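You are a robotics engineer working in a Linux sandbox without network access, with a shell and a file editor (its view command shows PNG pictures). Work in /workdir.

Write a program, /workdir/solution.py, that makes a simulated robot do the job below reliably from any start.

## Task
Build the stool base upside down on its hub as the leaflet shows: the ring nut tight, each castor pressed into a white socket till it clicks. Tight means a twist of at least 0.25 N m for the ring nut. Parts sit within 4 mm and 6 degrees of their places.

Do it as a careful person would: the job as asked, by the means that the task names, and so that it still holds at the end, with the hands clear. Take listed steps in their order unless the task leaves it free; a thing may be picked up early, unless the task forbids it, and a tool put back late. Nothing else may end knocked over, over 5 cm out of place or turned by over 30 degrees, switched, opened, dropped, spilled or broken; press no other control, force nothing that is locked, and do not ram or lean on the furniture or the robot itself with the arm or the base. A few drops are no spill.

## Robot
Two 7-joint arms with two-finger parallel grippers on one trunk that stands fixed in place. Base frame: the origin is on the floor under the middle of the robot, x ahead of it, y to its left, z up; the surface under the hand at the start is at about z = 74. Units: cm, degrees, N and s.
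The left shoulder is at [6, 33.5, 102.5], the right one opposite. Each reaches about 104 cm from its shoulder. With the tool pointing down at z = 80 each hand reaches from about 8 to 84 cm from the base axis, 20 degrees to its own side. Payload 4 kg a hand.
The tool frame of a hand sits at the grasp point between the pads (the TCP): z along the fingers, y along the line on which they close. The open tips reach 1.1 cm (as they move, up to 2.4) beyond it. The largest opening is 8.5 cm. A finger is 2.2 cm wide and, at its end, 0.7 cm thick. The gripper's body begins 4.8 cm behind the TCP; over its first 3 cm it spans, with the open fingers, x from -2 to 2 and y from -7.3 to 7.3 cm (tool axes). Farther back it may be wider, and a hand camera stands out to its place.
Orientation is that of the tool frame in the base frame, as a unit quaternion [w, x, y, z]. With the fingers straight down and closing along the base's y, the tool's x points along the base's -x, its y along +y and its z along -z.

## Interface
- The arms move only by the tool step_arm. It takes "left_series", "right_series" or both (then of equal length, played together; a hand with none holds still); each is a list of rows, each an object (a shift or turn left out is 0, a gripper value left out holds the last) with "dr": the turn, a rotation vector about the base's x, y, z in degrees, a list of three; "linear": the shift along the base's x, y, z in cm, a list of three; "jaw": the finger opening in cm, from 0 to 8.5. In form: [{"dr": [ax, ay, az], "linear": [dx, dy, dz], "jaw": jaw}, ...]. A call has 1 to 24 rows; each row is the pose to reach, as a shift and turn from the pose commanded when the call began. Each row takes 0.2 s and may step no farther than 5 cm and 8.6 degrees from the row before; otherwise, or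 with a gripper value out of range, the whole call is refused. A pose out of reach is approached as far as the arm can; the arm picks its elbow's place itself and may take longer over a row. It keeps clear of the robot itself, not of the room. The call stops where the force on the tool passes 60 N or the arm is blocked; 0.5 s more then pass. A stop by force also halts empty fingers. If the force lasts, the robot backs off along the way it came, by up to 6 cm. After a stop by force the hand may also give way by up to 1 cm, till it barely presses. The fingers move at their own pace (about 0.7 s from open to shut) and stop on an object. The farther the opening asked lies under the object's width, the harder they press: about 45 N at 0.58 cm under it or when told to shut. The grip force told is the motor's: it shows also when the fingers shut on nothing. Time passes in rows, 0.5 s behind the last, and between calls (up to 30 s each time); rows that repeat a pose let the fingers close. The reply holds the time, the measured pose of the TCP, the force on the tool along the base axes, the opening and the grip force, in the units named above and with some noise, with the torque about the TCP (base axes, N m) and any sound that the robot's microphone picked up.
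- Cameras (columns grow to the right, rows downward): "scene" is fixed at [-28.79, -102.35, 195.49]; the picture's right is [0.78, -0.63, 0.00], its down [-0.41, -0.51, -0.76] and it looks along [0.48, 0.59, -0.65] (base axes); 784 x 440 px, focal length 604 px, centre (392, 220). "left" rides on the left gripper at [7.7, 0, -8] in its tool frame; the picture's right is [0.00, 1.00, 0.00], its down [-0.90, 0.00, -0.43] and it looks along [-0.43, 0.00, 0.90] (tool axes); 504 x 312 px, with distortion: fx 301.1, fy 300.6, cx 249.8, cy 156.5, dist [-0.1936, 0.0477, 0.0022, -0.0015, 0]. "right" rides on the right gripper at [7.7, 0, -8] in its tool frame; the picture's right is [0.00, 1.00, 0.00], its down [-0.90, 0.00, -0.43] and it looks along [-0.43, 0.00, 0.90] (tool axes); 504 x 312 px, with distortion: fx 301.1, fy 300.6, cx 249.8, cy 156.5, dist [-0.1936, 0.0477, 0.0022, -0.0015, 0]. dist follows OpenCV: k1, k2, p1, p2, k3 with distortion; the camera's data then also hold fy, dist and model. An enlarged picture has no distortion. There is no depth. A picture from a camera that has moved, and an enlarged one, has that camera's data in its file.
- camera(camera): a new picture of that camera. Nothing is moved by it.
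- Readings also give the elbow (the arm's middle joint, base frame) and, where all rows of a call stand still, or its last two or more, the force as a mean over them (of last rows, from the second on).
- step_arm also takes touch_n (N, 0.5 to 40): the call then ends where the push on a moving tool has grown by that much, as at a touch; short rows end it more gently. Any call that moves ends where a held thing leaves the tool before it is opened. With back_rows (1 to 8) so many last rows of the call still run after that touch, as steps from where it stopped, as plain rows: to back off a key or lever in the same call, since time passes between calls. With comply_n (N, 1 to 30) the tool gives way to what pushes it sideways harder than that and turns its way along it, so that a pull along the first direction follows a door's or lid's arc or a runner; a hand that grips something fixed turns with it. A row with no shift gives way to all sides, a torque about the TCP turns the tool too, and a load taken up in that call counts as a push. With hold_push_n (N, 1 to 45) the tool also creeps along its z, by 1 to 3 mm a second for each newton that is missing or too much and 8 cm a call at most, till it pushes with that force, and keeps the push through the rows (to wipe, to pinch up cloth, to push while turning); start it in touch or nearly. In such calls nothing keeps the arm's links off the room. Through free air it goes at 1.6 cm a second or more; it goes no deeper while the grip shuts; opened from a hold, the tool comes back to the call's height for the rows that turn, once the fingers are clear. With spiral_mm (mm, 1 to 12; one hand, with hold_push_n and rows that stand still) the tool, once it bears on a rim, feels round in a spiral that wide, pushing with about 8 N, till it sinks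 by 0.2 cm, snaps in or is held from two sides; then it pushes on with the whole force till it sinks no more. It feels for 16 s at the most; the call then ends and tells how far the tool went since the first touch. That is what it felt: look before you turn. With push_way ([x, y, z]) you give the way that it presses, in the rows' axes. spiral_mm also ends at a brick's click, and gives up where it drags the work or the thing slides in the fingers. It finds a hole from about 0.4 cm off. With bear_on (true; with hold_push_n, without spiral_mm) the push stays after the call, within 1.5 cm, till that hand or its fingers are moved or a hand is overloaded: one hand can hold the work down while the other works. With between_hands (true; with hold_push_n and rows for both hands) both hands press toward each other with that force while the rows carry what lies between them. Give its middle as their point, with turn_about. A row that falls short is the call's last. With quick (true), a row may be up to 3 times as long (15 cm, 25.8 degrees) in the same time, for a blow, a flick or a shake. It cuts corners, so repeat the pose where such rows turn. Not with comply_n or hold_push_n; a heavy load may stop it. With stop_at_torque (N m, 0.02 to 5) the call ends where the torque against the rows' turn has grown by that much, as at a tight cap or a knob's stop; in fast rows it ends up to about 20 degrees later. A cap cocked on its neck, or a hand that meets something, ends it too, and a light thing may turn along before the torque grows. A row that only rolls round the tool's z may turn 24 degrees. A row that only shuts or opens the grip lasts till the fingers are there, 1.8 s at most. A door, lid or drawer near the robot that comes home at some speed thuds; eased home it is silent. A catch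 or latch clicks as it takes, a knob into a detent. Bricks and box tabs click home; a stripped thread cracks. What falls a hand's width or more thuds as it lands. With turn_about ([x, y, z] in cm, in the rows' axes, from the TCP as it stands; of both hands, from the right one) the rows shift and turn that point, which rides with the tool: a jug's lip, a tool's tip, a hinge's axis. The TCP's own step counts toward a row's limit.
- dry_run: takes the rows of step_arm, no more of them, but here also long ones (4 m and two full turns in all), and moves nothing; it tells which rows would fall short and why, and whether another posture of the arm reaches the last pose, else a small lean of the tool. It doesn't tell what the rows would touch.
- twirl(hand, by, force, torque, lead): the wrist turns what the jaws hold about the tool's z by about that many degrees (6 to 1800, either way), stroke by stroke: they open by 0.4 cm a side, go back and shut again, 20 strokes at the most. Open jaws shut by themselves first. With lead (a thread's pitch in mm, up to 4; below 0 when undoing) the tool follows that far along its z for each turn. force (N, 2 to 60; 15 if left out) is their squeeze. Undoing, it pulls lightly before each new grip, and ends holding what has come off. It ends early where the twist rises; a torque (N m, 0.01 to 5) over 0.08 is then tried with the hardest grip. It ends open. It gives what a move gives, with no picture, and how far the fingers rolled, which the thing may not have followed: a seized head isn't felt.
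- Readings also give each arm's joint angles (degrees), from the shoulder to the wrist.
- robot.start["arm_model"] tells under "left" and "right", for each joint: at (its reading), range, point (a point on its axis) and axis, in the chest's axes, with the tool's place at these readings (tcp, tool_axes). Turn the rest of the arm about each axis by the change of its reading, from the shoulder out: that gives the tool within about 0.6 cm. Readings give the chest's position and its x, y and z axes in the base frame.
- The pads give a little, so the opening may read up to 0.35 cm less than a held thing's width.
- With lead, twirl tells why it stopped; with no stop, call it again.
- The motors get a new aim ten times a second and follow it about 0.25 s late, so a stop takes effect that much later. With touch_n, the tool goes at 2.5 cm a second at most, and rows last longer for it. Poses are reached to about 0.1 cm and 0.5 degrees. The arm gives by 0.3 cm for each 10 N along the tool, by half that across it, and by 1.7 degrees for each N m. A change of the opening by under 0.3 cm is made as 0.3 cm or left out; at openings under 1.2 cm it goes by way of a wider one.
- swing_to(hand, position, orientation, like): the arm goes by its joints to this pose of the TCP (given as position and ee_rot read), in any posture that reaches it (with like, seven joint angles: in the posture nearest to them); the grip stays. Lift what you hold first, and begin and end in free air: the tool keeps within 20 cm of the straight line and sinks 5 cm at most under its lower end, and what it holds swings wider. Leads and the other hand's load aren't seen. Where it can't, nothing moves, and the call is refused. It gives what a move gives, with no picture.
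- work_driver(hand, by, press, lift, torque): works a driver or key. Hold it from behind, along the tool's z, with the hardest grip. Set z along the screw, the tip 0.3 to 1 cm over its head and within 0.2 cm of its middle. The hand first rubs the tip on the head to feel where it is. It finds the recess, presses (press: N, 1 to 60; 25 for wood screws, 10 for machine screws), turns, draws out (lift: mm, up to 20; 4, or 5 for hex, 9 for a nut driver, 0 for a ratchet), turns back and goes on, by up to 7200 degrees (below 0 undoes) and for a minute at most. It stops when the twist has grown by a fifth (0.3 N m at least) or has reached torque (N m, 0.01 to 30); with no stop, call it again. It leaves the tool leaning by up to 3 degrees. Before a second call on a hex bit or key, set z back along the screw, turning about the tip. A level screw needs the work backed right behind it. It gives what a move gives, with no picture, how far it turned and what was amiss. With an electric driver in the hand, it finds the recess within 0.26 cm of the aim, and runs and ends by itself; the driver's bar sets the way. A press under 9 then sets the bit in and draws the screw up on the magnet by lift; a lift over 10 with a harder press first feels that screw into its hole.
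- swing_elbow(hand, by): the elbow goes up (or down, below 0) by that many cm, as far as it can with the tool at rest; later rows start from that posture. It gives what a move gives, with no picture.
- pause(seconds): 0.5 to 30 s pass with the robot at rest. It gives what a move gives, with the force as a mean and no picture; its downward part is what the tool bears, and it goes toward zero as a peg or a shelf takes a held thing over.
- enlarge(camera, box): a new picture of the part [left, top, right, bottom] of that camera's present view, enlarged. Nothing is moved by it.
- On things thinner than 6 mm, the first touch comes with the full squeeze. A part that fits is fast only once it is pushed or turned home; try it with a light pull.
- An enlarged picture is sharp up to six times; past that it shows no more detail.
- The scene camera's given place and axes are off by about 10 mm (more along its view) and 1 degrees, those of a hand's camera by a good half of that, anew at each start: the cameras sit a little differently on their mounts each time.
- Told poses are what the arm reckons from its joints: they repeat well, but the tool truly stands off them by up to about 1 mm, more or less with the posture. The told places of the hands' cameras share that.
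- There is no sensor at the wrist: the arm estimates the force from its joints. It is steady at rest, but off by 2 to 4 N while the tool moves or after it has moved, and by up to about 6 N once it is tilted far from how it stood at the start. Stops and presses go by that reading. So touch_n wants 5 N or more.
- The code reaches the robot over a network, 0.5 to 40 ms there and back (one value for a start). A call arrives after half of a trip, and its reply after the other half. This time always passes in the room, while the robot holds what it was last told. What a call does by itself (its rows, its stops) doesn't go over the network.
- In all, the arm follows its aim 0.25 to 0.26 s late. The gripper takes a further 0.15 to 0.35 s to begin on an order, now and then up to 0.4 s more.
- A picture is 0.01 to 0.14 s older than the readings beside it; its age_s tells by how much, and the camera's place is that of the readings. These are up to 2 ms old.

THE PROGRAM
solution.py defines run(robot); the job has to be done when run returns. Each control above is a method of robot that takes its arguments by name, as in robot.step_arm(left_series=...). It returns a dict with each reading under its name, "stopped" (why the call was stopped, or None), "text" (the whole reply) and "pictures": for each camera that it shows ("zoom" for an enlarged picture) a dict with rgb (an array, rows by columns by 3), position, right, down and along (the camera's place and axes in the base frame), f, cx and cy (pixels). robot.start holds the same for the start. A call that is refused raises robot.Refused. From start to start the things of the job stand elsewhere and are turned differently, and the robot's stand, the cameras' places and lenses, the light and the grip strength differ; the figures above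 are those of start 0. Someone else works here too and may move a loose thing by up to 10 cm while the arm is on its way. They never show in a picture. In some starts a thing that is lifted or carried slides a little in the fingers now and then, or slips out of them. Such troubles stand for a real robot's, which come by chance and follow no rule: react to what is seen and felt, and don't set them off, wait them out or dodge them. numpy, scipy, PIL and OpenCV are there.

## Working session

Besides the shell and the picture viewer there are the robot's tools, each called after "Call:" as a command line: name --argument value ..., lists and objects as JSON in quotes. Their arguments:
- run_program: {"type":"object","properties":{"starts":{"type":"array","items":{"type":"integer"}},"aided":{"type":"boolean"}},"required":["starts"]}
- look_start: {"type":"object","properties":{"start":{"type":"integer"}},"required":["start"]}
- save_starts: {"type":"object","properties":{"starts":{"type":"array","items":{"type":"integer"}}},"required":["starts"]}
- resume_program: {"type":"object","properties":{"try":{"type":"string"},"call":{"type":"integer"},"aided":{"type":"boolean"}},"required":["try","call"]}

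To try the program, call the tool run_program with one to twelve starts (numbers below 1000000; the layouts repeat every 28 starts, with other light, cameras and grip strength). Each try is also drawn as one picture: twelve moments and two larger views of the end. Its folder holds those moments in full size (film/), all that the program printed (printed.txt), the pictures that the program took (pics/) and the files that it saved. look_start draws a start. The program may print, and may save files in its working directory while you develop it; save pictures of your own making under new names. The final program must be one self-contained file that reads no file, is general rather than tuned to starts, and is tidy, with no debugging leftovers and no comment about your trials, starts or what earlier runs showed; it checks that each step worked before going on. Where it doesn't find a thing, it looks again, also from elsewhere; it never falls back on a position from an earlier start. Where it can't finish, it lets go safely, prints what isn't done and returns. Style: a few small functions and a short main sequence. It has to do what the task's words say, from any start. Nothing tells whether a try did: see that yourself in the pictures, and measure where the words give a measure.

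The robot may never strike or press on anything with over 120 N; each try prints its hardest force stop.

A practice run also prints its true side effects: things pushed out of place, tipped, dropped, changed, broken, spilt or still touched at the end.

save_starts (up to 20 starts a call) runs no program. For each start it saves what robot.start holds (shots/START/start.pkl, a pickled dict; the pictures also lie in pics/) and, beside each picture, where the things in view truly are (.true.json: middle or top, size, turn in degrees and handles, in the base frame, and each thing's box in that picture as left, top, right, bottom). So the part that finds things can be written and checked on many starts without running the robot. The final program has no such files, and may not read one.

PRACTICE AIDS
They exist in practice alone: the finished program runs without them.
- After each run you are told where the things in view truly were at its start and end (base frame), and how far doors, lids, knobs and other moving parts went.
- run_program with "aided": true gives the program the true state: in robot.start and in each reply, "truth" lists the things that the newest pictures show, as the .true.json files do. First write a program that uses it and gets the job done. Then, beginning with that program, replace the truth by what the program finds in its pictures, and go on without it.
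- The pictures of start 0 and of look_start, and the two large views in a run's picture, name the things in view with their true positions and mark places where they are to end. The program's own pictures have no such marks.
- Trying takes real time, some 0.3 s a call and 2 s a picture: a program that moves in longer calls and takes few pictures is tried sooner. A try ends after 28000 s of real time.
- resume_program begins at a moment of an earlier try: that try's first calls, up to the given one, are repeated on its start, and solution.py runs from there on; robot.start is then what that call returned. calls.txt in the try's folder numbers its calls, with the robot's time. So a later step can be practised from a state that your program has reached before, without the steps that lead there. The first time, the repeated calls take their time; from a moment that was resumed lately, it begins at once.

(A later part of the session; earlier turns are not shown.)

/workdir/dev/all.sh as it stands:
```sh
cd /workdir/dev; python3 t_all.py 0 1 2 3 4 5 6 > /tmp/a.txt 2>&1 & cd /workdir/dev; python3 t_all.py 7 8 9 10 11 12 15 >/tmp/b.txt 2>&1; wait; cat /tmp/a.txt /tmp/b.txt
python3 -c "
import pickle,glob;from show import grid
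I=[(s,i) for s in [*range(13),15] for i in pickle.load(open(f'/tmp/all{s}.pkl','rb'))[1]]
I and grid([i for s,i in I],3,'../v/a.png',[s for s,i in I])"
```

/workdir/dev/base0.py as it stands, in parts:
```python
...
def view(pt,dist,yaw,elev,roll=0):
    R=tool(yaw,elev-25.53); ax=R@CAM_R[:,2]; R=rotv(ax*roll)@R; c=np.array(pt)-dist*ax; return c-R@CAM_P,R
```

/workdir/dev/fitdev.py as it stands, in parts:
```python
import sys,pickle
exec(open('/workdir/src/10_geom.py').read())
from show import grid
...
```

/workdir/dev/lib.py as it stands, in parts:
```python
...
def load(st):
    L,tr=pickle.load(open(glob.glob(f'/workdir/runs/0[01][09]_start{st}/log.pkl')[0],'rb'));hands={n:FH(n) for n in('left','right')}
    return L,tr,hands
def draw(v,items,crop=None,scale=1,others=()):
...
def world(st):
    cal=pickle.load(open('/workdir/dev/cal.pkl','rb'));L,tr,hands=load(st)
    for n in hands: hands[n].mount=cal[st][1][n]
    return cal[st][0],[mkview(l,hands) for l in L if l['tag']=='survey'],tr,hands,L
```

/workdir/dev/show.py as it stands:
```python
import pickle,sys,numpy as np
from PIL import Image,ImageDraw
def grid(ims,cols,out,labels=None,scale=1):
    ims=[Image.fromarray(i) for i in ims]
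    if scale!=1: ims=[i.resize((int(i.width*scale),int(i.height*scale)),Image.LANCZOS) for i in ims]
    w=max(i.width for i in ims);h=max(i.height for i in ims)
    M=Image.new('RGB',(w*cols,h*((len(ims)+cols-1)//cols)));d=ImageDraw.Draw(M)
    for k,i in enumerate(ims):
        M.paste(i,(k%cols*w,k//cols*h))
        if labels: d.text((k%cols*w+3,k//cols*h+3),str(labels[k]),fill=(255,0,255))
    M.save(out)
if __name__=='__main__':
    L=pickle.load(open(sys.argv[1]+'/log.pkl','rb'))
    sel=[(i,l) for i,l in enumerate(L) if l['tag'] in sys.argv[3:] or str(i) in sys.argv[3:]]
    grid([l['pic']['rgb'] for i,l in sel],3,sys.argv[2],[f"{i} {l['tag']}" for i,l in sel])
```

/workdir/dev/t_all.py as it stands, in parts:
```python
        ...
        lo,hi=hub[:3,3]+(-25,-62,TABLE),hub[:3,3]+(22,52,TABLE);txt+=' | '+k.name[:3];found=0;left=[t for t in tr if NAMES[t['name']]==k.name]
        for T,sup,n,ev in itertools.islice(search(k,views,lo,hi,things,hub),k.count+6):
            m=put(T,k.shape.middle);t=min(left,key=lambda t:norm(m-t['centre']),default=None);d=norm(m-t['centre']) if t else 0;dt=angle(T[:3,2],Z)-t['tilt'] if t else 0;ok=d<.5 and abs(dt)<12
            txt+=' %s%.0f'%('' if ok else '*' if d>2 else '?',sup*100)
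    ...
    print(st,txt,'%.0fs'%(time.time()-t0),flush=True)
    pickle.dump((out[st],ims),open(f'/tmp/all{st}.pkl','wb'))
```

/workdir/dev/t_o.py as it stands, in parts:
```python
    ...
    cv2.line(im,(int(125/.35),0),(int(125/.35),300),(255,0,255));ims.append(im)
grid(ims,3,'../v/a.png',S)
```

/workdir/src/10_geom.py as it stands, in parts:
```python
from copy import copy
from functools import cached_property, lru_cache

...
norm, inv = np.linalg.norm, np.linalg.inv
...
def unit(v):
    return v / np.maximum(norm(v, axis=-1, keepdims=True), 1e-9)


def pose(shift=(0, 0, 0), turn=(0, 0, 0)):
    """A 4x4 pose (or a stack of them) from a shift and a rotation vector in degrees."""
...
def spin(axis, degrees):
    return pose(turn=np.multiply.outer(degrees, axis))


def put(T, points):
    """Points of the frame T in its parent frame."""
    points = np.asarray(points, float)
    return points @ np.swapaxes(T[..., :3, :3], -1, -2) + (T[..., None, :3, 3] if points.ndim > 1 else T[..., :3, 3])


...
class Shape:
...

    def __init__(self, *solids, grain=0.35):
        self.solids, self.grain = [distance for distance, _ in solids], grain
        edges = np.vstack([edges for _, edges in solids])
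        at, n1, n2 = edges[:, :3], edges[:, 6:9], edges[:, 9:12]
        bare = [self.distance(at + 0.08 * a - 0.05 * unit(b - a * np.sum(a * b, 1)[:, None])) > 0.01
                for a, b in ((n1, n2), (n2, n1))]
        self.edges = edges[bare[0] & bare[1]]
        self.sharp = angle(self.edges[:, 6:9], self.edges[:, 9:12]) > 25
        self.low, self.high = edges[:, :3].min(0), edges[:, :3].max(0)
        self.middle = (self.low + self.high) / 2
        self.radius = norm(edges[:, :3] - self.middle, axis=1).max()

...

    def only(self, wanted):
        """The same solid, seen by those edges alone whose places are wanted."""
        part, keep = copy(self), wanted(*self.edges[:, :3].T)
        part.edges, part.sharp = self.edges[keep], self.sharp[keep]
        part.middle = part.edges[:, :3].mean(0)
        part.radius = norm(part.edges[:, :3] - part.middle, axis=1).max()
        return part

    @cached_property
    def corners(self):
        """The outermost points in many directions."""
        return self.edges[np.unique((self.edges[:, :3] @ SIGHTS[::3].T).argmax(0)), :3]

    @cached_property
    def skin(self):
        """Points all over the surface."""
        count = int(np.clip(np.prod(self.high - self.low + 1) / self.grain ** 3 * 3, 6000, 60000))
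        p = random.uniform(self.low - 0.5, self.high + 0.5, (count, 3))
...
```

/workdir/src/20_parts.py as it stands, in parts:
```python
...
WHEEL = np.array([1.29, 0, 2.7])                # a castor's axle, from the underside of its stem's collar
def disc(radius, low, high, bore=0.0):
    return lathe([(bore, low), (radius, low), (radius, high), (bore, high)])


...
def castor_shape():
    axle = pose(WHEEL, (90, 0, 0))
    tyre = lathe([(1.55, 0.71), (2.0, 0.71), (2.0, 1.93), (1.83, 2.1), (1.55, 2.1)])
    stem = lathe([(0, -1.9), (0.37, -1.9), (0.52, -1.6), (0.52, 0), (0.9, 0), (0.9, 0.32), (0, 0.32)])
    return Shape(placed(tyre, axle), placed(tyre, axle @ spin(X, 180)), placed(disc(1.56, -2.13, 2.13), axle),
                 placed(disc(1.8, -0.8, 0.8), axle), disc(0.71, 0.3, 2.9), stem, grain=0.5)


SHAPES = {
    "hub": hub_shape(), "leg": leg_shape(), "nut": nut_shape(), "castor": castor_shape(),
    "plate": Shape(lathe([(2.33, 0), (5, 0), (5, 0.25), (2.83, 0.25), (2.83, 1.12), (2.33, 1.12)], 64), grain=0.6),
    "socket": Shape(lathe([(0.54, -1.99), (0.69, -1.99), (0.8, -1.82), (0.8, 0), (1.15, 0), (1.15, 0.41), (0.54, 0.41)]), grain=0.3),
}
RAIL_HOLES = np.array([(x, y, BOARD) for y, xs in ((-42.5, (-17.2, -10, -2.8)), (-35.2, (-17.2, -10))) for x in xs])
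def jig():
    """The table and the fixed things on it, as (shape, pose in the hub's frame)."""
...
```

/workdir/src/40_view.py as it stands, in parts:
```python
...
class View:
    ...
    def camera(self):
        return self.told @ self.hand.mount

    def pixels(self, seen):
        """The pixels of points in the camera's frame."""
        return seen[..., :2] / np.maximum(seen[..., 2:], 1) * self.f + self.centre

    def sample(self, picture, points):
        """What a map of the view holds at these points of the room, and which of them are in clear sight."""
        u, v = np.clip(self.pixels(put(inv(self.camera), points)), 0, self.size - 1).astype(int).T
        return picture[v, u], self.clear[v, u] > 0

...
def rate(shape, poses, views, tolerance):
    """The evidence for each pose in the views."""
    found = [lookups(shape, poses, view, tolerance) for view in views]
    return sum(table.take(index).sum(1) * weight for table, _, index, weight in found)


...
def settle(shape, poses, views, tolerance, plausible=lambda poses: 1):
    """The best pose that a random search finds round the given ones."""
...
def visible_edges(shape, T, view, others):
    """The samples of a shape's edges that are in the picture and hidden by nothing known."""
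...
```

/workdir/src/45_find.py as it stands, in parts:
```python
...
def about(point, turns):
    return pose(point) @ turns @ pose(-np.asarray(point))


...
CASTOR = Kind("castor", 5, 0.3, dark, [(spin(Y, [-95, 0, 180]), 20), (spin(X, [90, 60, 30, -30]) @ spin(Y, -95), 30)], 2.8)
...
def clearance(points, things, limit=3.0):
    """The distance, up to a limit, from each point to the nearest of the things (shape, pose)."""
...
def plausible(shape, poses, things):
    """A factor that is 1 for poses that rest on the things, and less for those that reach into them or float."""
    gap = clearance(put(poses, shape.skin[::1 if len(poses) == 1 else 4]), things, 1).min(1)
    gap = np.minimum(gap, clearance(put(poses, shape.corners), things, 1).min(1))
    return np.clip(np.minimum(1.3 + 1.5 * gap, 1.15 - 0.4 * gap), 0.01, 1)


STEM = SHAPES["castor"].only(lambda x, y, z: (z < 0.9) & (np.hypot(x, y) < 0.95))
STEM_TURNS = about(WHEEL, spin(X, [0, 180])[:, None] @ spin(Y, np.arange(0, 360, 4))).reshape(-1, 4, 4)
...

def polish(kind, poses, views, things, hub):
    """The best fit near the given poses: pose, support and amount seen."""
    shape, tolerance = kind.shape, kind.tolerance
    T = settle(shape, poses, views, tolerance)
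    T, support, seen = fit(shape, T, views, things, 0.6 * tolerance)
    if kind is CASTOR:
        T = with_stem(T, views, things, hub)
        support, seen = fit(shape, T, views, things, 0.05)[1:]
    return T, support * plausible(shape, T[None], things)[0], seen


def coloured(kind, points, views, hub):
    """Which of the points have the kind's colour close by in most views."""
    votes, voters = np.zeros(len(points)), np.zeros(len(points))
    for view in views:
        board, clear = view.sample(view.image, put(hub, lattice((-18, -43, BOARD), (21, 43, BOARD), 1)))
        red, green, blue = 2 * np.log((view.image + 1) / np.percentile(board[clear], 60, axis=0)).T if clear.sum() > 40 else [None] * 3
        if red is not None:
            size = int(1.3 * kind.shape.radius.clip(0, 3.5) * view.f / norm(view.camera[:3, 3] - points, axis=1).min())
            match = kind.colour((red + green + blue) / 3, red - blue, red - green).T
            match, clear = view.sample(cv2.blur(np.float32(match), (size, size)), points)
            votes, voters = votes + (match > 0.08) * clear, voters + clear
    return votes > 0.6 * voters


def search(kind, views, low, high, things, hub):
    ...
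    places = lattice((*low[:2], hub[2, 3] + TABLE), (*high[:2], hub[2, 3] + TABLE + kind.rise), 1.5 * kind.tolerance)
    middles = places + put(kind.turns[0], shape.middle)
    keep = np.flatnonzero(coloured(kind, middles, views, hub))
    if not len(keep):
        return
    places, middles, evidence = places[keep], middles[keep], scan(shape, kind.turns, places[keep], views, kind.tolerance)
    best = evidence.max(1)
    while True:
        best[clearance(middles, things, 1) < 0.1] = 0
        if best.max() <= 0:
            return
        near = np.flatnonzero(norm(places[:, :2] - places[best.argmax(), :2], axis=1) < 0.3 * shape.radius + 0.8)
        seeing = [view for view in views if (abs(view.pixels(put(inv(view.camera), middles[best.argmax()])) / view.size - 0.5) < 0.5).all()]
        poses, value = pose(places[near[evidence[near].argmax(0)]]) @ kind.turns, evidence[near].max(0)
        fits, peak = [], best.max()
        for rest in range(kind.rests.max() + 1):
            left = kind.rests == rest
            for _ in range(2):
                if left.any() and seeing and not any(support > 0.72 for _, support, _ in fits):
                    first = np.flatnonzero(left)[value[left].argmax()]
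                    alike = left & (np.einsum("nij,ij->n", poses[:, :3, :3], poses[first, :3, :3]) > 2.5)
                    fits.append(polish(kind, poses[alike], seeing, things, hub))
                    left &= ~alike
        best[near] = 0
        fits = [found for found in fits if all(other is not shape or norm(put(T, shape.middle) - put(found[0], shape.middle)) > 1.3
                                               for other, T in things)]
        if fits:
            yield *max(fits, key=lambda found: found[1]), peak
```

View /workdir/v/a.png

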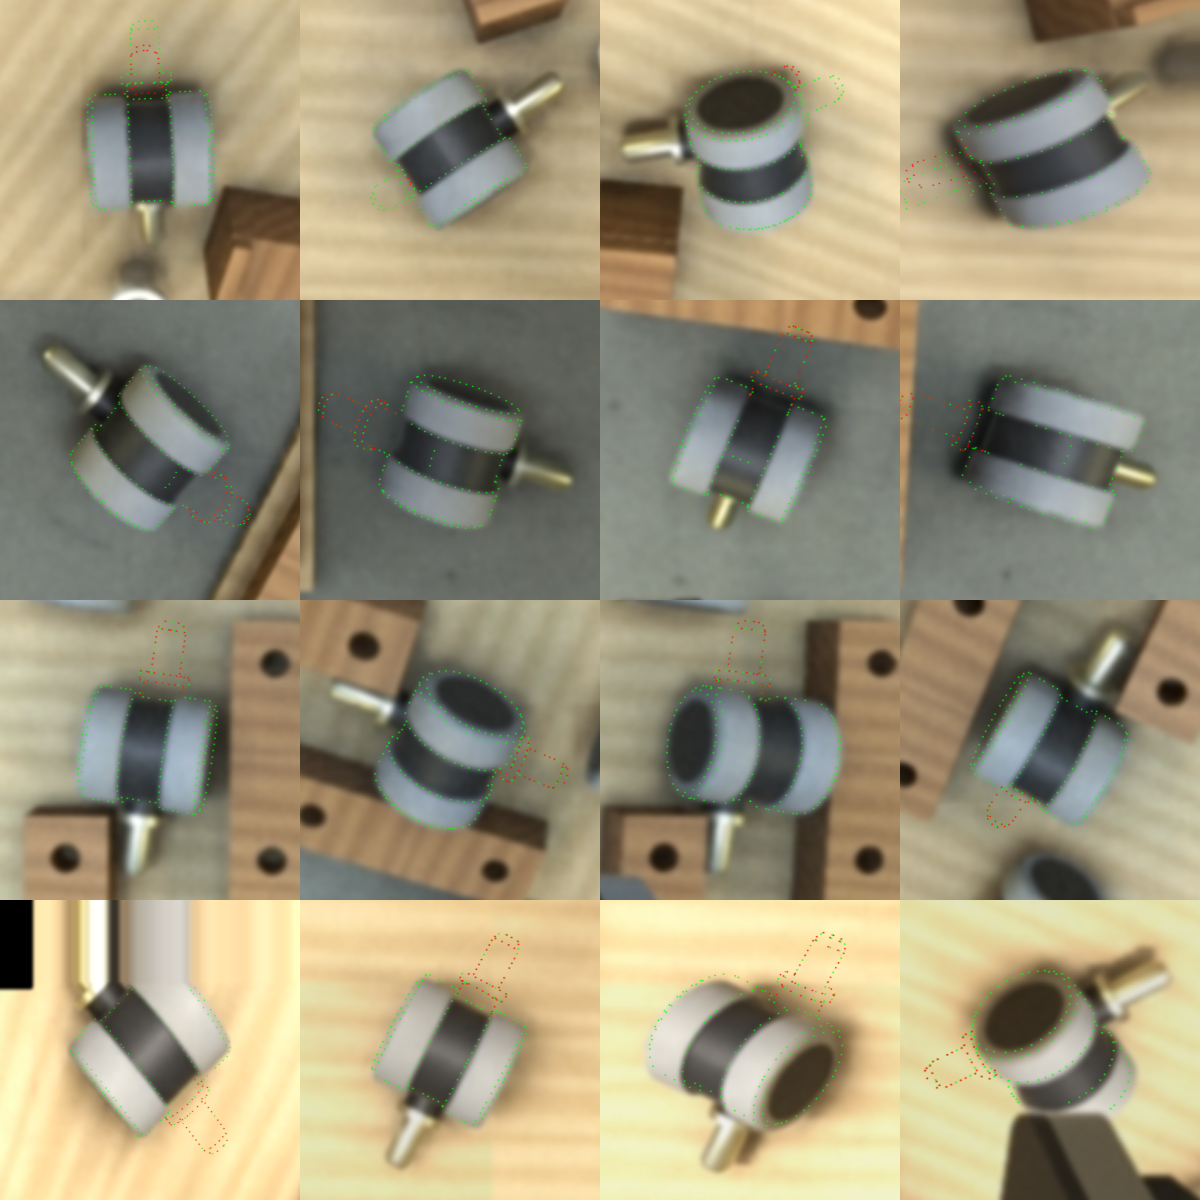

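```bash
cd /workdir/dev; cat > t_s.py <<'E'
from lib import *
J=jig();ims=[];lab=[]
for st,j in((0,4),(1,3),(2,0)):
    hub,views,tr,hands,L=world(st);things=[(s,hub@T) for s,T in J]+[(SHAPES['hub'],hub)]
    T=[T for name,T,sup in pickle.load(open(f'/tmp/all{st}.pkl','rb'))[0] if name=='castor'][j]
    m=put(T,WHEEL);S=CASTOR.shape
    vs=[view for view in views if (abs(view.pixels(put(inv(view.camera), m)) / view.size - 0.5) < 0.5).all()]
    poses=T@STEM_TURNS
    e1,e2=rate(STEM,poses,vs,.3),rate(STEM,poses,vs,.15)
    print(e1[::2].round(1));i=np.argmin(np.abs(poses[:,2,2]+.087)+np.abs(poses[:,2,0]-1)+ (poses[:,:3,2]@T[:3,2]>0));print(i,e1[i],e2[i])
    vs=sorted(vs,key=lambda v:-len(visible_edges(S,T,v,()))/norm(v.camera[:3,3]-T[:3,3]))[:4]
    ims+=[cv2.resize(draw(v,[(STEM,poses[i],(255,0,0))],(m,5.3),4),(300,300),interpolation=cv2.INTER_AREA) for v in vs]
grid(ims,4,'../v/a.png')
E
python3 t_s.py
```

```text
[ 4.3  3.3  1.1  0.2  2.   2.   2.9  3.1  1.4 -0.1  1.2 -0.  -0.4 -2.3 -2.  -3.1 -3.5 -3.2 -2.  -2.  -2.  -2.4 -2.7 -3.1 -2.2 -0.6  0.4 -1.5 -1.4 -0.9 -1.3 -0.7 -0.7
  0.4  0.3 -1.5 -1.7 -2.  -1.8 -2.3 -2.4 -3.2 -2.5 -1.1  1.6 -0.9 -1.6 -2.2 -1.8 -1.2 -0.7 -0.3 -0.4 -1.3 -0.  -0.2  1.   1.4 -0.1 -1.5 -1.2 -1.  -0.5  0.9  0.6  0.6
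  1.   1.9  4.1  3.   1.8  0.1 -0.  -0.3  0.4  0.2 -0.9 -0.9 -2.2 -2.  -2.6 -1.6  0.3  0.8 -0.2 -0.7 -1.1 -1.4 -1.6 -0.6]
52 0.37956482 2.1118612
[ 1.9  0.8  0.1  0.   0.3  0.   0.  -0.3 -0.1 -0.7 -0.3 -1.  -1.5 -3.1 -4.5 -3.7 -2.8 -2.4 -0.6 -0.8 -1.4 -1.8 -2.1 -1.  -1.5 -1.4 -3.3 -3.1 -2.6 -1.2 -0.9 -1.4 -2.7
 -2.6 -1.5 -1.4 -3.2 -3.7 -2.9 -3.6 -2.6 -1.  -0.2  0.5  1.3 -0.9 -1.4 -1.6 -1.7 -1.4 -1.3 -1.2 -1.  -0.2 -0.2 -0.1  0.3  1.  -0.5 -1.3 -1.6 -2.6 -2.5 -2.3 -1.7 -1.3
 -0.6 -0.1  0.1 -0.6 -0.6 -1.6 -1.5 -0.9 -2.  -2.4 -1.9 -0.6 -1.4 -2.1 -2.6 -2.1 -1.3 -0.8 -0.4 -1.2 -1.6 -2.4 -2.3 -1.9]
90 -0.93432957 1.0623665
[ 4.6  3.2  2.9  2.1  0.9  1.9  1.6  1.1  0.4 -0.2 -0.2 -1.5 -0.8 -1.  -1.7 -3.5 -4.  -1.4 -0.8 -1.7 -1.7 -0.5  1.6  0.3 -2.  -1.9 -1.8 -1.8 -1.5 -0.6 -1.6 -1.1  0.3
  0.5 -0.1 -1.4 -3.2 -2.2 -1.4 -1.7 -1.4 -1.  -0.2  1.6  3.5  1.8  0.7 -3.2 -2.8 -2.4 -0.7 -0.5  0.4  1.4  1.2  0.6  0.3  1.8  0.5 -1.1 -3.9 -4.2 -3.9 -3.3 -2.6 -1.7
 -1.2 -0.8  0.2  0.4  0.5  0.8  0.5  0.6  1.7  1.2 -0.  -1.4 -1.4 -1.1 -1.5 -1.3 -2.2 -1.7 -2.  -1.  -0.4 -0.8 -1.3  0.5]
90 1.8050313 2.8624125
```

View /workdir/v/a.png

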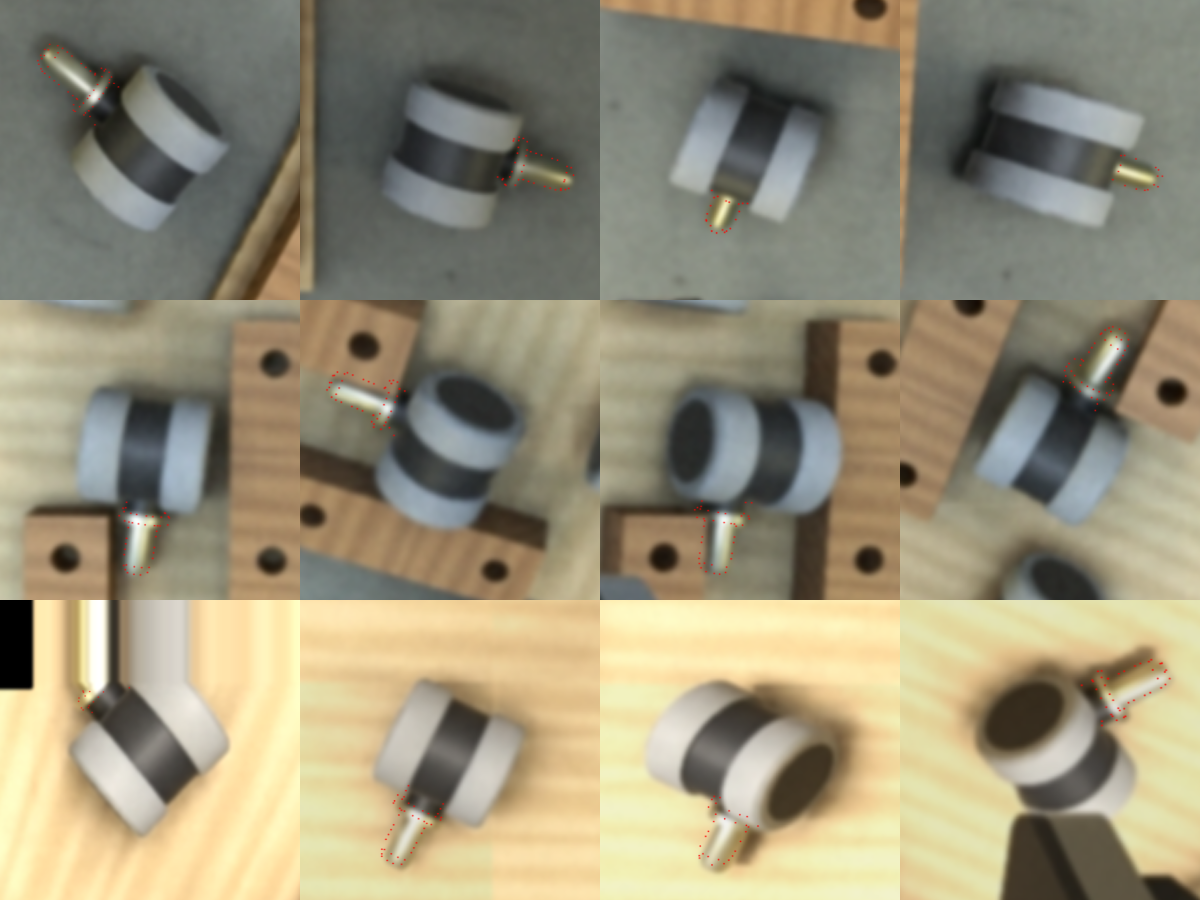

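```bash
cd /workdir; python3 - <<'E'
import re
p='src/45_find.py';s=open(p).read()
a=s.index('STEM = SHAPES');b=s.index('def polish')
s=s[:a]+'''STEM = np.outer(np.linspace(-1.7, -0.2, 6), Z)
STEM_TURNS = about(WHEEL, spin(X, [0, 180])[:, None] @ spin(Y, np.arange(0, 360, 3))).reshape(-1, 4, 4)


def gleam(poses, views):
    """How much of a thin bright streak the views show along the stem of a castor in each pose."""
    total, points = 0, put(poses, STEM).reshape(-1, 3)
    for view in views:
        eye = view.camera[:3, 3]
        size = int(0.45 * view.f / norm(eye - points.mean(0)))
        dot = cv2.getStructuringElement(cv2.MORPH_ELLIPSE, (2 * size + 1,) * 2)
        streaks = cv2.morphologyEx(view.image.mean(2), cv2.MORPH_TOPHAT, dot)
        bright, clear = view.sample(cv2.blur(np.minimum(streaks, 40), (size + 1,) * 2), points)
        way = unit(eye - points)[:, None] * np.arange(0.5, 7, 0.3)[:, None]
        local = put(inv(poses[0]), (points[:, None] + way).reshape(-1, 3)).reshape(way.shape) - WHEEL
        hidden = ((np.hypot(local[..., 0], local[..., 2]) < 2.1) & (abs(local[..., 1]) < 2.2)).any(1)
        total = total + ((bright - 3) * (clear & ~hidden)).reshape(len(poses), -1).mean(1)
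    return total / len(views)


def with_stem(T, views, things, hub):
    """Turn a castor about its axle till its stem is in a hole of the rails, or where the views show it."""
    poses = T @ STEM_TURNS
    to_hole = norm(put(poses, -2.1 * Z)[:, None] - put(hub, RAIL_HOLES), axis=-1).min(1)
    if to_hole.min() < 0.55:
        return poses[to_hole.argmin()]
    gap = clearance(put(poses, STEM), things, 2).min(1)
    return poses[np.argmax((gleam(poses, views) + 3) * np.interp(gap, (0.05, 0.3, 0.5, 0.8), (0, 1, 1, 0.7)))]


'''+s[b:]
s=s.replace("best[clearance(middles, things, 1) < 0.1] = 0","best[clearance(middles, things, 1) < -0.2] = 0")
open(p,'w').write(s)
p='src/10_geom.py';s=open(p).read()
a=s.index('    def only(');b=s.index('    @cached_property\n    def corners')
s=s[:a]+s[b:];s=s.replace('from copy import copy\n','')
open(p,'w').write(s)
E
bash dev/all.sh; python3 - <<'E'
import pickle,numpy as np
for i in (0,1,5,9,13):
    s=pickle.load(open(f'/workdir/shots/{i}/start.pkl','rb'))
    for n in('left','right'):
        p=s['pictures'][n];print(i,n,np.round(np.array(p['position'])-s[n+'_position'],2),p['along'],s[n+'_ee_rot'],{k:v for k,v in p.items() if k in('f','cx','cy','dist')})
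print(s.keys(),s['arm_model']['left'])
E
```

```text
0  | pla 77 | nut 94 | leg 89 83 82 79 *28 *35 *0 *31 83 | cas 71 *54(17.8 160/135) 69 ?63(0.6 126/102) *32 *50(15.6 176/135) MISS[53.2, -44.0, 76.0] MISS[53.2, -21.2, 77.9] | soc 79 75 76 78 77 36s
1  | pla 90 | nut 96 | leg 72 84 84 77 79 | cas 72 *31 68 71 *0 57 *28 *35 *1 *0 *0 MISS[45.5, -35.7, 76.0] | soc 63 72 75 76 58 26s
2  | pla 78 | nut 83 | leg 75 75 76 62 82 | cas 57 *39 62 ?65(0.6 61/95) *31 68 *50(27.5 156/18) MISS[53.1, -34.8, 77.8] | soc 72 70 75 70 79 24s
3  | pla 88 | nut 98 | leg 80 89 87 90 87 | cas 64 *45 73 *53(18.1 63/95) 71 *35 70 MISS[56.3, -32.0, 77.8] | soc 73 77 75 79 66 21s
4  | pla 87 | nut 97 | leg 81 57 88 87 *32 *0 *0 86 | cas 72 73 ?68(0.4 61/95) *32 *0 *0 *0 *28 *30 60 *52(12.5 135/95) MISS[45.9, -37.8, 76.0] | soc 71 74 66 69 76 32s
5  | pla 88 | nut 95 | leg 82 77 82 81 *36 79 | cas 70 *29 64 73 *58(9.7 162/95) ?68(0.6 63/95) MISS[54.4, -50.9, 76.1] | soc 69 76 68 81 ?65(0.6 58/79) 22s
6  | pla 85 | nut 95 | leg 71 77 75 79 83 | cas 72 ?60(1.7 76/171) 63 *0 72 *56(20.3 79/2) MISS[51.8, -23.2, 78.4] | soc 68 76 67 73 72 23s
7  | pla 91 | nut 94 | leg 86 78 84 84 84 | cas ?73(0.6 32/2) 76 *35 70 55 *33 *46 *37 *29 67 | soc 76 73 73 72 84 24s
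8  | pla 90 | nut 94 | leg 90 89 86 86 83 | cas 73 69 68 ?62(0.4 108/96) *30 *40 *29 73 | soc 81 79 73 77 80 22s
9  | pla 81 | nut 94 | leg 82 82 88 84 *39 81 | cas 64 *26 *53(2.4 134/95) 71 ?46 *49(10.5 163/95) 71 MISS[57.3, 1.1, 76.9] MISS[52.0, -26.3, 78.2] | soc 76 67 70 80 79 22s
10  | pla 89 | nut 95 | leg 83 87 90 86 87 | cas 70 ?61(0.5 63/95) ?67(0.4 107/95) *34 *44 68 *37 *0 66 | soc 72 77 76 72 61 23s
11  | pla 79 | nut 81 | leg 82 73 79 *39 68 *36 *34 *33 *0 *35 *0 MISS[85.0, 28.8, 76.6] | cas ?59(0.4 110/95) 65 ?60(0.6 34/2) *51(19.8 149/95) ?59(0.5 66/95) MISS[47.5, -48.8, 76.3] | soc 66 68 ?64(0.3 13/0) 68 66 28s
12  | pla 80 | nut 94 | leg 60 87 85 84 85 | cas 70 68 *53(14.9 162/153) *43 *43 *0 65 *35 63 MISS[60.7, -41.1, 77.1] | soc 71 79 72 71 74 25s
15  | pla 89 | nut 89 | leg 83 80 82 81 *34 *33 *28 77 | cas 69 66 64 63 *55(8.8 89/95) MISS[58.7, -55.2, 76.0] | soc 74 66 71 69 71 39s
0 left [-7.67 -0.02  8.02] [ 0.431   0.0014 -0.9024] [0.0, 0.0, 1.0, 0.0] {'f': 301.1, 'cx': 249.8, 'cy': 156.5, 'dist': array([-0.1936,  0.0477,  0.0022, -0.0015,  0.    ])}
0 right [-7.67 -0.12  7.93] [ 0.4312  0.001  -0.9022] [0.0, 0.0, 1.0, 0.0] {'f': 301.1, 'cx': 249.8, 'cy': 156.5, 'dist': array([-0.1936,  0.0477,  0.0022, -0.0015,  0.    ])}
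1 left [-7.67  0.01  8.02] [ 0.4301 -0.001  -0.9028] [0.0, 0.0, 1.0, -0.001] {'f': 301.1, 'cx': 249.8, 'cy': 156.5, 'dist': array([-0.1936,  0.0477,  0.0022, -0.0015,  0.    ])}
1 right [-7.61  0.02  7.94] [ 0.4314  0.0021 -0.9021] [0.001, -0.001, 1.0, 0.001] {'f': 301.1, 'cx': 249.8, 'cy': 156.5, 'dist': array([-0.1936,  0.0477,  0.0022, -0.0015,  0.    ])}
5 left [-7.68  0.    8.01] [ 4.320e-01 -7.000e-04 -9.018e-01] [0.001, -0.001, 1.0, -0.001] {'f': 301.1, 'cx': 249.8, 'cy': 156.5, 'dist': array([-0.1936,  0.0477,  0.0022, -0.0015,  0.    ])}
5 right [-7.8   0.11  7.91] [ 4.316e-01  5.000e-04 -9.021e-01] [0.001, 0.0, 1.0, 0.0] {'f': 301.1, 'cx': 249.8, 'cy': 156.5, 'dist': array([-0.1936,  0.0477,  0.0022, -0.0015,  0.    ])}
9 left [-7.71 -0.01  8.02] [ 4.308e-01 -4.000e-04 -9.024e-01] [0.0, -0.001, 1.0, -0.001] {'f': 301.1, 'cx': 249.8, 'cy': 156.5, 'dist': array([-0.1936,  0.0477,  0.0022, -0.0015,  0.    ])}
9 right [-7.64 -0.13  7.98] [ 0.4313  0.0022 -0.9022] [0.0, -0.001, 1.0, 0.0] {'f': 301.1, 'cx': 249.8, 'cy': 156.5, 'dist': array([-0.1936,  0.0477,  0.0022, -0.0015,  0.    ])}
13 left [-7.7  -0.01  7.99] [ 4.321e-01 -4.000e-04 -9.019e-01] [0.001, 0.0, 1.0, 0.0] {'f': 301.1, 'cx': 249.8, 'cy': 156.5, 'dist': array([-0.1936,  0.0477,  0.0022, -0.0015,  0.    ])}
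13 right [-7.72  0.1   7.97] [ 4.318e-01  8.000e-04 -9.020e-01] [0.001, 0.0, 1.0, 0.0] {'f': 301.1, 'cx': 249.8, 'cy': 156.5, 'dist': array([-0.1936,  0.0477,  0.0022, -0.0015,  0.    ])}
dict_keys(['stopped', 'text', 'time_s', 'left_position', 'left_ee_rot', 'left_force', 'left_moment', 'left_finger_gap', 'left_gripper_force', 'left_joint angles', 'left_elbow', 'right_position', 'right_ee_rot', 'right_force', 'right_moment', 'right_finger_gap', 'right_gripper_force', 'right_joint angles', 'right_elbow', 'chest position', 'chest axes', 'pictures', 'arm_model']) {'at': [3.9, 28.0, -26.58, 76.18, 12.4, 78.57, 149.81], 'range': [[-175.0, 175.0], [-126.0, 126.0], [-175.0, 175.0], [2.0, 145.0], [-175.0, 175.0], [-117.0, 117.0], [-175.0, 175.0]], 'point': [[6.0, 33.0, -12.84], [6.04, 33.54, 0.0], [15.93, 33.5, 18.57], [25.5, 32.28, 37.28], [42.87, 21.44, 33.31], [51.84, 16.2, 31.23], [51.85, 16.18, 14.48]], 'axis': [[0.0, 0.0, -1.0], [0.0681, 0.9977, 0.0], [0.4684, -0.032, 0.8829], [0.4551, 0.8653, -0.2101], [0.8473, -0.4934, -0.1969], [0.5033, 0.8641, 0.0005], [0.0014, -0.0003, -1.0]], 'slides': [False, False, False, False, False, False, False], 'tcp': [51.87, 16.18, 0.28], 'tool_axes': [[-1.0, 0.0006, -0.0014], [0.0006, 1.0, -0.0003], [0.0014, -0.0003, -1.0]]}
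```

View /workdir/v/a.png

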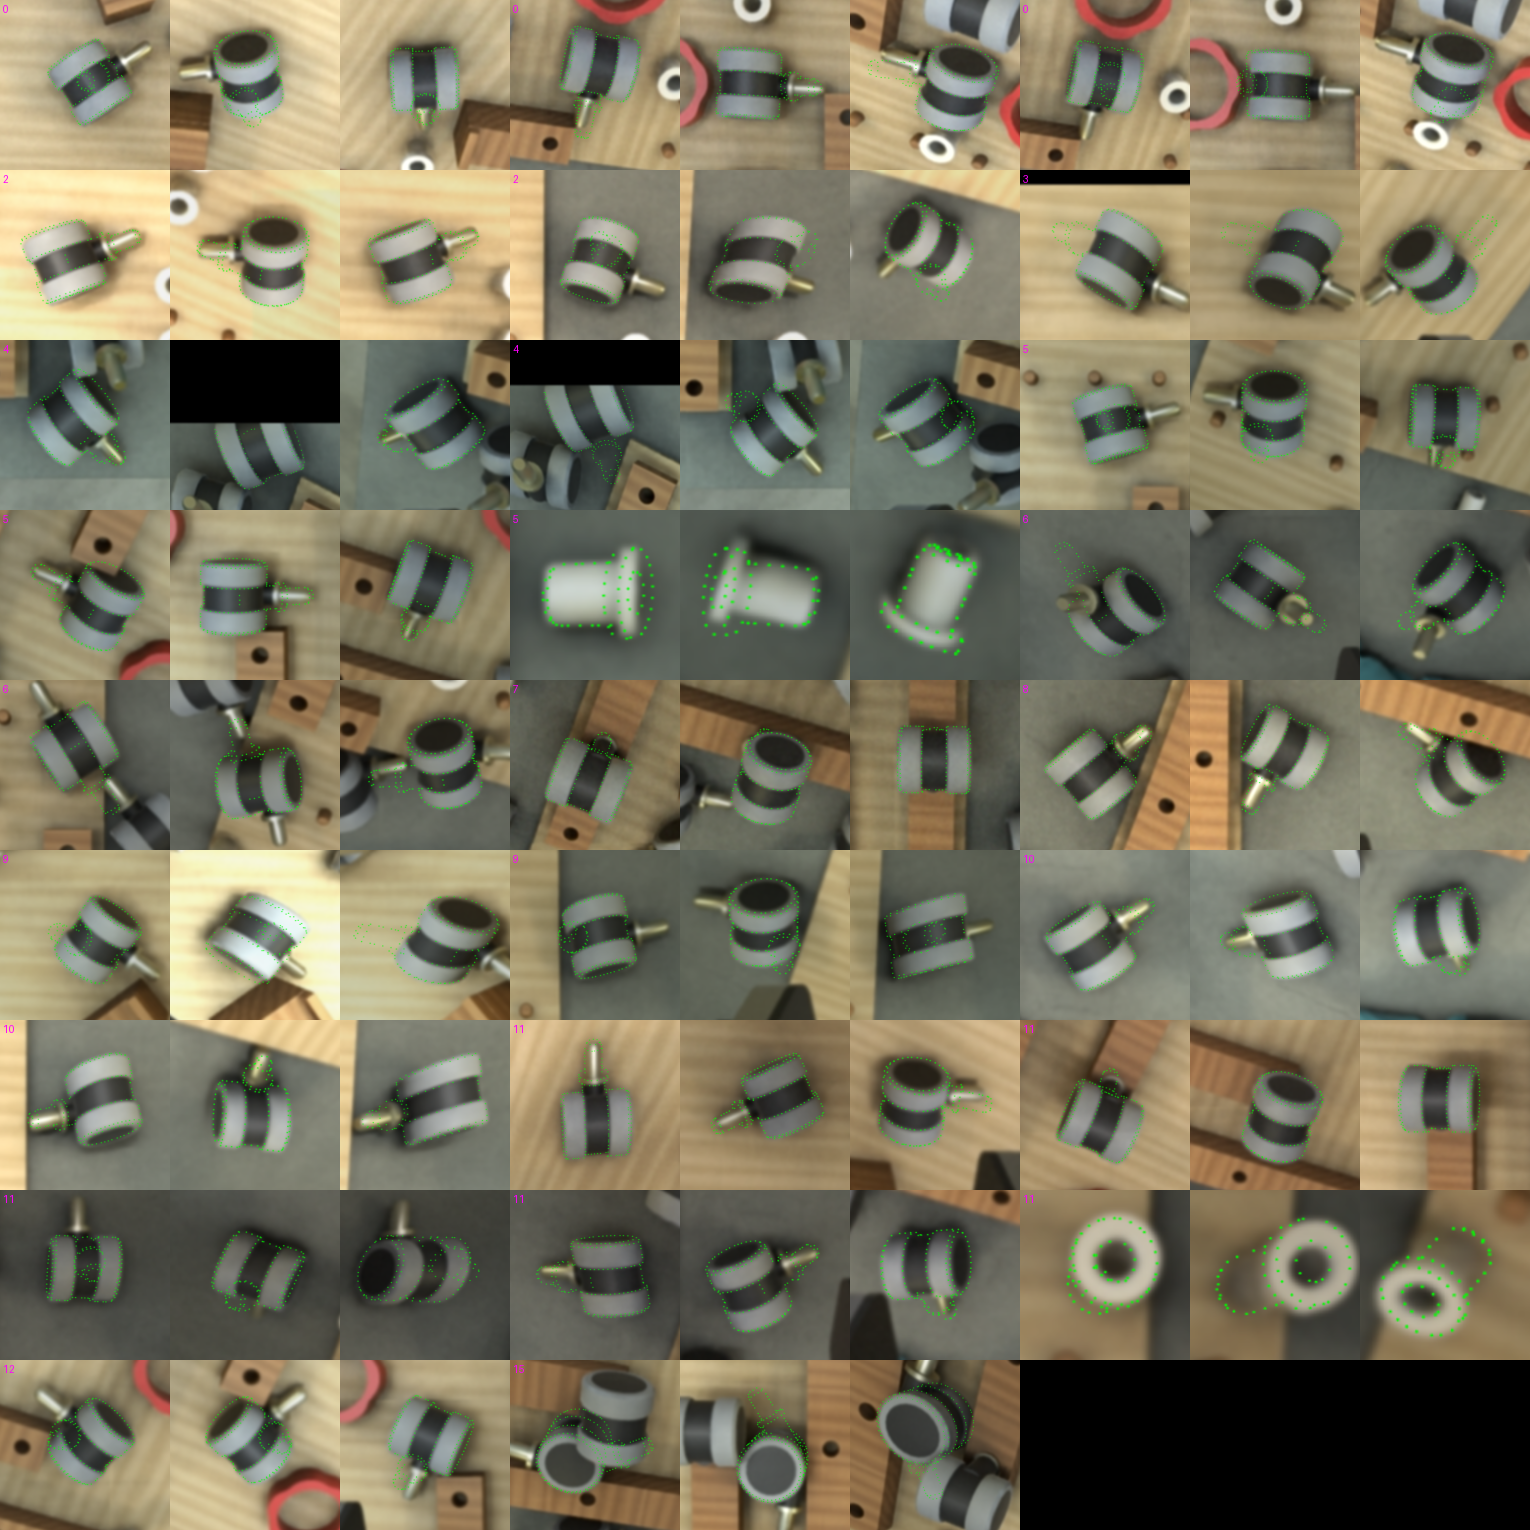

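```bash
cd /workdir; python3 - <<'E'
p='src/45_find.py';s=open(p).read()
s=s.replace('''spin(Y, np.arange(0, 360, 3))).reshape(-1, 4, 4)''','''spin(Y, np.arange(0, 360, 3)))''')
a=s.index('def with_stem');b=s.index('def coloured')
s=s[:a]+'''def stem_guesses(T, views, things, hub):
    """A castor, either way round, turned about its axle till its stem is in a hole of the rails or where the views show it."""
    for poses in T @ STEM_TURNS:
        to_hole = norm(put(poses, -2.1 * Z)[:, None] - put(hub, RAIL_HOLES), axis=-1).min(1)
        gap = clearance(put(poses, STEM), things, 2).min(1)
        likely = (gleam(poses, views) + 3) * np.interp(gap, (0.05, 0.3, 0.5, 0.8), (0, 1, 1, 0.7))
        yield poses[to_hole.argmin() if to_hole.min() < 0.55 else likely.argmax()]


def polish(kind, poses, views, things, hub):
    """The best fit near the given poses, and its support."""
    shape, tolerance = kind.shape, kind.tolerance
    fits = [fit(shape, settle(shape, poses, views, tolerance), views, things, 0.6 * tolerance)]
    if kind is CASTOR and fits[0][1] > 0.35:
        fits = [fit(shape, T, views, things, 0.12, (1, 1, 1, 2, 2, 2)) for T in stem_guesses(fits[0][0], views, things, hub)]
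    return max(((T, support * plausible(shape, T[None], things)[0]) for T, support, _ in fits), key=lambda found: found[1])


'''+s[b:]
s=s.replace("for _, support, _ in fits","for _, support in fits").replace("yield *max(fits, key=lambda found: found[1]), peak","yield max(fits, key=lambda found: found[1])").replace("fits, peak = [], best.max()","fits = []")
open(p,'w').write(s)
p='src/10_geom.py';s=open(p).read()
s=s.replace("def __init__(self, *solids, grain=0.35):","def __init__(self, *solids, grain=0.35, middle=None):").replace("self.middle = (self.low + self.high) / 2","self.middle = (self.low + self.high) / 2 if middle is None else middle")
open(p,'w').write(s)
p='src/20_parts.py';s=open(p).read()
s=s.replace("disc(0.71, 0.3, 2.9), stem, grain=0.5)","disc(0.71, 0.3, 2.9), stem, grain=0.5, middle=WHEEL)")
open(p,'w').write(s)
p='dev/t_all.py';s=open(p).read()
s=s.replace("T,sup,n,ev in","T,sup in").replace("m=put(T,k.shape.middle)","m=put(T,(k.shape.low+k.shape.high)/2)")
open(p,'w').write(s)
E
bash dev/all.sh
```

```text
0  | pla 77 | nut 94 | leg 89 83 82 79 *28 *35 *0 *31 83 | cas 71 69 ?62(0.1 90/102) 70 *0 *0 *22 *0 *34 *0 77 | soc 77 75 77 79 76 48s
1  | pla 90 | nut 96 | leg 72 84 84 80 78 | cas 70 70 67 *0 *1 ?58(0.9 136/95) *0 *0 *0 *37 *0 MISS[45.5, -35.7, 76.0] | soc 65 75 76 78 60 30s
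2  | pla 78 | nut 82 | leg 73 75 77 60 *0 80 | cas 57 64 66 70 *1 *55(2.5 177/18) MISS[53.1, -34.8, 77.8] | soc 74 68 76 69 77 26s
3  | pla 89 | nut 98 | leg 79 89 86 90 87 | cas 63 73 71 ?60(0.5 42/18) 67 | soc 73 76 76 70 68 20s
4  | pla 87 | nut 97 | leg 82 87 88 88 *36 *0 86 | cas 74 71 *0 72 *0 61 69 | soc 71 72 66 65 71 24s
5  | pla 88 | nut 95 | leg 80 76 80 84 *36 78 | cas 69 65 73 ?64(0.6 131/101) 73 | soc 75 76 65 80 ?61(0.5 67/79) 21s
6  | pla 85 | nut 93 | leg 64 75 78 81 84 | cas 71 63 ?62(0.6 163/171) 72 70 | soc 67 76 64 74 73 21s
7  | pla 91 | nut 94 | leg 86 78 84 84 84 | cas 74 77 ?55(0.8 156/153) *37 68 71 | soc 76 79 73 73 85 26s
8  | pla 91 | nut 94 | leg 90 89 86 86 83 | cas 70 67 67 ?64(0.4 109/96) 73 | soc 80 76 73 76 80 25s
9  | pla 83 | nut 94 | leg 81 81 86 85 *0 82 | cas 63 *52(2.4 132/95) 70 70 69 MISS[57.3, 1.1, 76.9] | soc 76 71 70 80 80 24s
10  | pla 88 | nut 95 | leg 84 87 90 85 87 | cas 71 66 69 66 62 | soc 70 77 ?62(0.4 14/0) 73 61 22s
11  | pla 79 | nut 84 | leg 81 76 76 *39 60 *39 *35 *31 *34 *0 *32 MISS[85.0, 28.8, 76.6] | cas 60 64 ?58(0.6 64/95) 62 59 | soc 67 69 71 70 64 29s
12  | pla 79 | nut 94 | leg 59 87 85 85 85 | cas 71 67 62 *0 62 *35 *28 *36 *32 73 | soc 69 80 72 73 71 27s
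15  | pla 88 | nut 89 | leg 84 80 82 81 *35 *32 *29 77 | cas 69 65 63 64 66 | soc 74 68 70 72 71 35s
```

```bash
cd /workdir; df -h . | tail -1; du -sh runs/010_start1; ls runs/010_start1/pics | head -8; ls runs/010_start1/pics | wc -l; head -12 runs/010_start1/calls.txt | cut -c1-200; cat runs/010_start1/pics/$(ls runs/010_start1/pics | grep json | sed -n 5p) | head -c 700; echo; cat dev/t_hub.py dev/t_cal.py; python3 - <<'E'
import pickle,numpy as np
cal=pickle.load(open('/workdir/dev/cal.pkl','rb'))
for s in [*range(13),15]:
    g=pickle.load(open(f'/tmp/all{s}.pkl','rb'))[0]
    print(s,cal[s][0][:3,3].round(1),[(n,T[:3,3].round(0).tolist(),int(np.degrees(np.arccos(T[2,2])))) for n,T,_ in g if n in('plate','nut')])
E
```

```text
/dev/vda        252G  2.0G   80G   3% /
25M	runs/010_start1
000_left.json
000_left.png
000_right.json
000_right.png
000_scene.json
000_scene.png
003_zoom.json
003_zoom.png
98
1 15.3 s swing_to
2 15.3 s enlarge
3 15.3 s enlarge
4 15.3 s enlarge
5 15.4 s enlarge
6 30.7 s swing_to
7 30.7 s enlarge
8 30.8 s enlarge
9 30.8 s enlarge
10 30.8 s enlarge
11 33.3 s swing_to
12 48.9 s swing_to
{"position": [33.92, 27.76, 118.6], "right": [0.4273, 0.9041, 0.0002], "down": [0.7378, -0.3489, 0.5778], "along": [0.5224, -0.2467, -0.8161], "f": 469.8, "cx": 13.0, "cy": 303.6, "age_s": 0.019}
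from lib import *
S=SHAPES['hub'];turns=spin(Z,np.arange(-36,36,8.));ims=[]
for st in map(int,sys.argv[1:]):
    L,tr,hands=load(st);t0=time.time()
    for l in L[:2]:
        v=mkview(l,hands);P,r=scan(S,turns,box_places((50,-30,78.3),(85,30,79.8),.7),[v],.45);i=np.argsort(-r)
        far=norm(P[:,:3,3]-P[i[0],:3,3],axis=1)>4
        T=settle(S,P[i[:8]],[v],.45);T,sup,n=fit(S,T,[v],trust=(1,1,1,2,2,10))
        print(st,l['hand'],'%.2f/%.2f'%(r.max(),r[far].max()),T[:3,3],turn_between(np.eye(4),T),'%.2f'%sup,n,'%.1fs'%(time.time()-t0));ims.append(cv2.resize(draw(v,[(S,T)],(T[:3,3],8),2),(300,300)))
grid(ims,5,'../v/a.png')
from lib import *
import lib
S=SHAPES['hub'];out={};ps=pads_seen
for st in map(int,sys.argv[1:]):
    L,tr,hands=load(st);t0=time.time()
    y0=np.median([t['centre'][1] for t in tr if t['name']=='stool leg' and t['tilt']==0 and t['yaw']==90])-32.8;hub=pose((67.5,y0,79));sg=[];sups=[]
    for l in L:
        if l['tag']!='hub': continue
        v=mkview(l,hands);P,r=scan(S,spin(Z,[0.]),lattice(hub[:3,3]-1.6,hub[:3,3]+1.6,.25),[v],.25)
        T=settle(S,P[np.argsort(-r)[:8]],[v],.2);T,sup,n=fit(S,T,[v]);sg.append((v,T));sups.append(sup)
    seen=[(v,inv(v.camera)@T) for v,T in sg]
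    pv={n:[mkview(l,hands) for l in [l for l in L if l['hand']==n and l['tag']=='survey'][:3]] for n in hands};pp={n:list(v) for n,v in pv.items()}
    lib.pads_seen=lambda v:ps(pp[v.hand.name].pop())
    hub=calibrate(hub,sg);f=[(v,ps(v)) for n in hands for v in pv[n]]
    print(st,hub[:3,3],'%.2f'%turn_between(np.eye(4),hub)[2],sum(p is not None for v,p in f),np.abs([put(inv(v.tool)@v.camera,p) for v,p in f if p is not None]).max(0),np.abs([(v.camera@M-hub)[:3,3] for v,M in seen]).max(0),'%.1fs'%(time.time()-t0))
    out[st]=hub,{n:h.mount for n,h in hands.items()}
pickle.dump(out,open('cal.pkl','wb'))
0 [67.5  7.  79. ] [('plate', [55.0, -18.0, 75.0], 0), ('nut', [67.0, -23.0, 76.0], 0)]
1 [67.5 12.  79. ] [('plate', [53.0, -14.0, 75.0], 0), ('nut', [77.0, -22.0, 76.0], 0)]
2 [67.4  2.2 79. ] [('plate', [50.0, -19.0, 75.0], 0), ('nut', [82.0, -21.0, 76.0], 0)]
3 [67.5  2.  79. ] [('plate', [54.0, -23.0, 75.0], 0), ('nut', [81.0, -21.0, 76.0], 0)]
4 [67.5 -3.1 79. ] [('plate', [55.0, -28.0, 75.0], 0), ('nut', [67.0, -30.0, 76.0], 0)]
5 [67.5 -2.9 79.1] [('plate', [52.0, -26.0, 75.0], 0), ('nut', [65.0, -30.0, 76.0], 0)]
6 [67.5 12.  79. ] [('plate', [56.0, -12.0, 75.0], 1), ('nut', [81.0, -20.0, 76.0], 0)]
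7 [67.4 12.1 79. ] [('plate', [54.0, -13.0, 75.0], 0), ('nut', [65.0, -15.0, 76.0], 0)]
8 [67.5 12.  79. ] [('plate', [54.0, -13.0, 75.0], 0), ('nut', [65.0, -15.0, 76.0], 0)]
9 [67.5 12.  79.1] [('plate', [50.0, -10.0, 75.0], 0), ('nut', [65.0, -15.0, 76.0], 0)]
10 [67.5 12.  79. ] [('plate', [54.0, -13.0, 75.0], 0), ('nut', [66.0, -11.0, 76.0], 0)]
11 [67.4 -3.  79.1] [('plate', [52.0, -24.0, 75.0], 0), ('nut', [69.0, -34.0, 76.0], 0)]
12 [67.5  7.  79. ] [('plate', [51.0, -16.0, 75.0], 0), ('nut', [65.0, -20.0, 76.0], 0)]
15 [67.6 -8.  79. ] [('plate', [55.0, -33.0, 75.0], 0), ('nut', [83.0, -31.0, 76.0], 0)]
```

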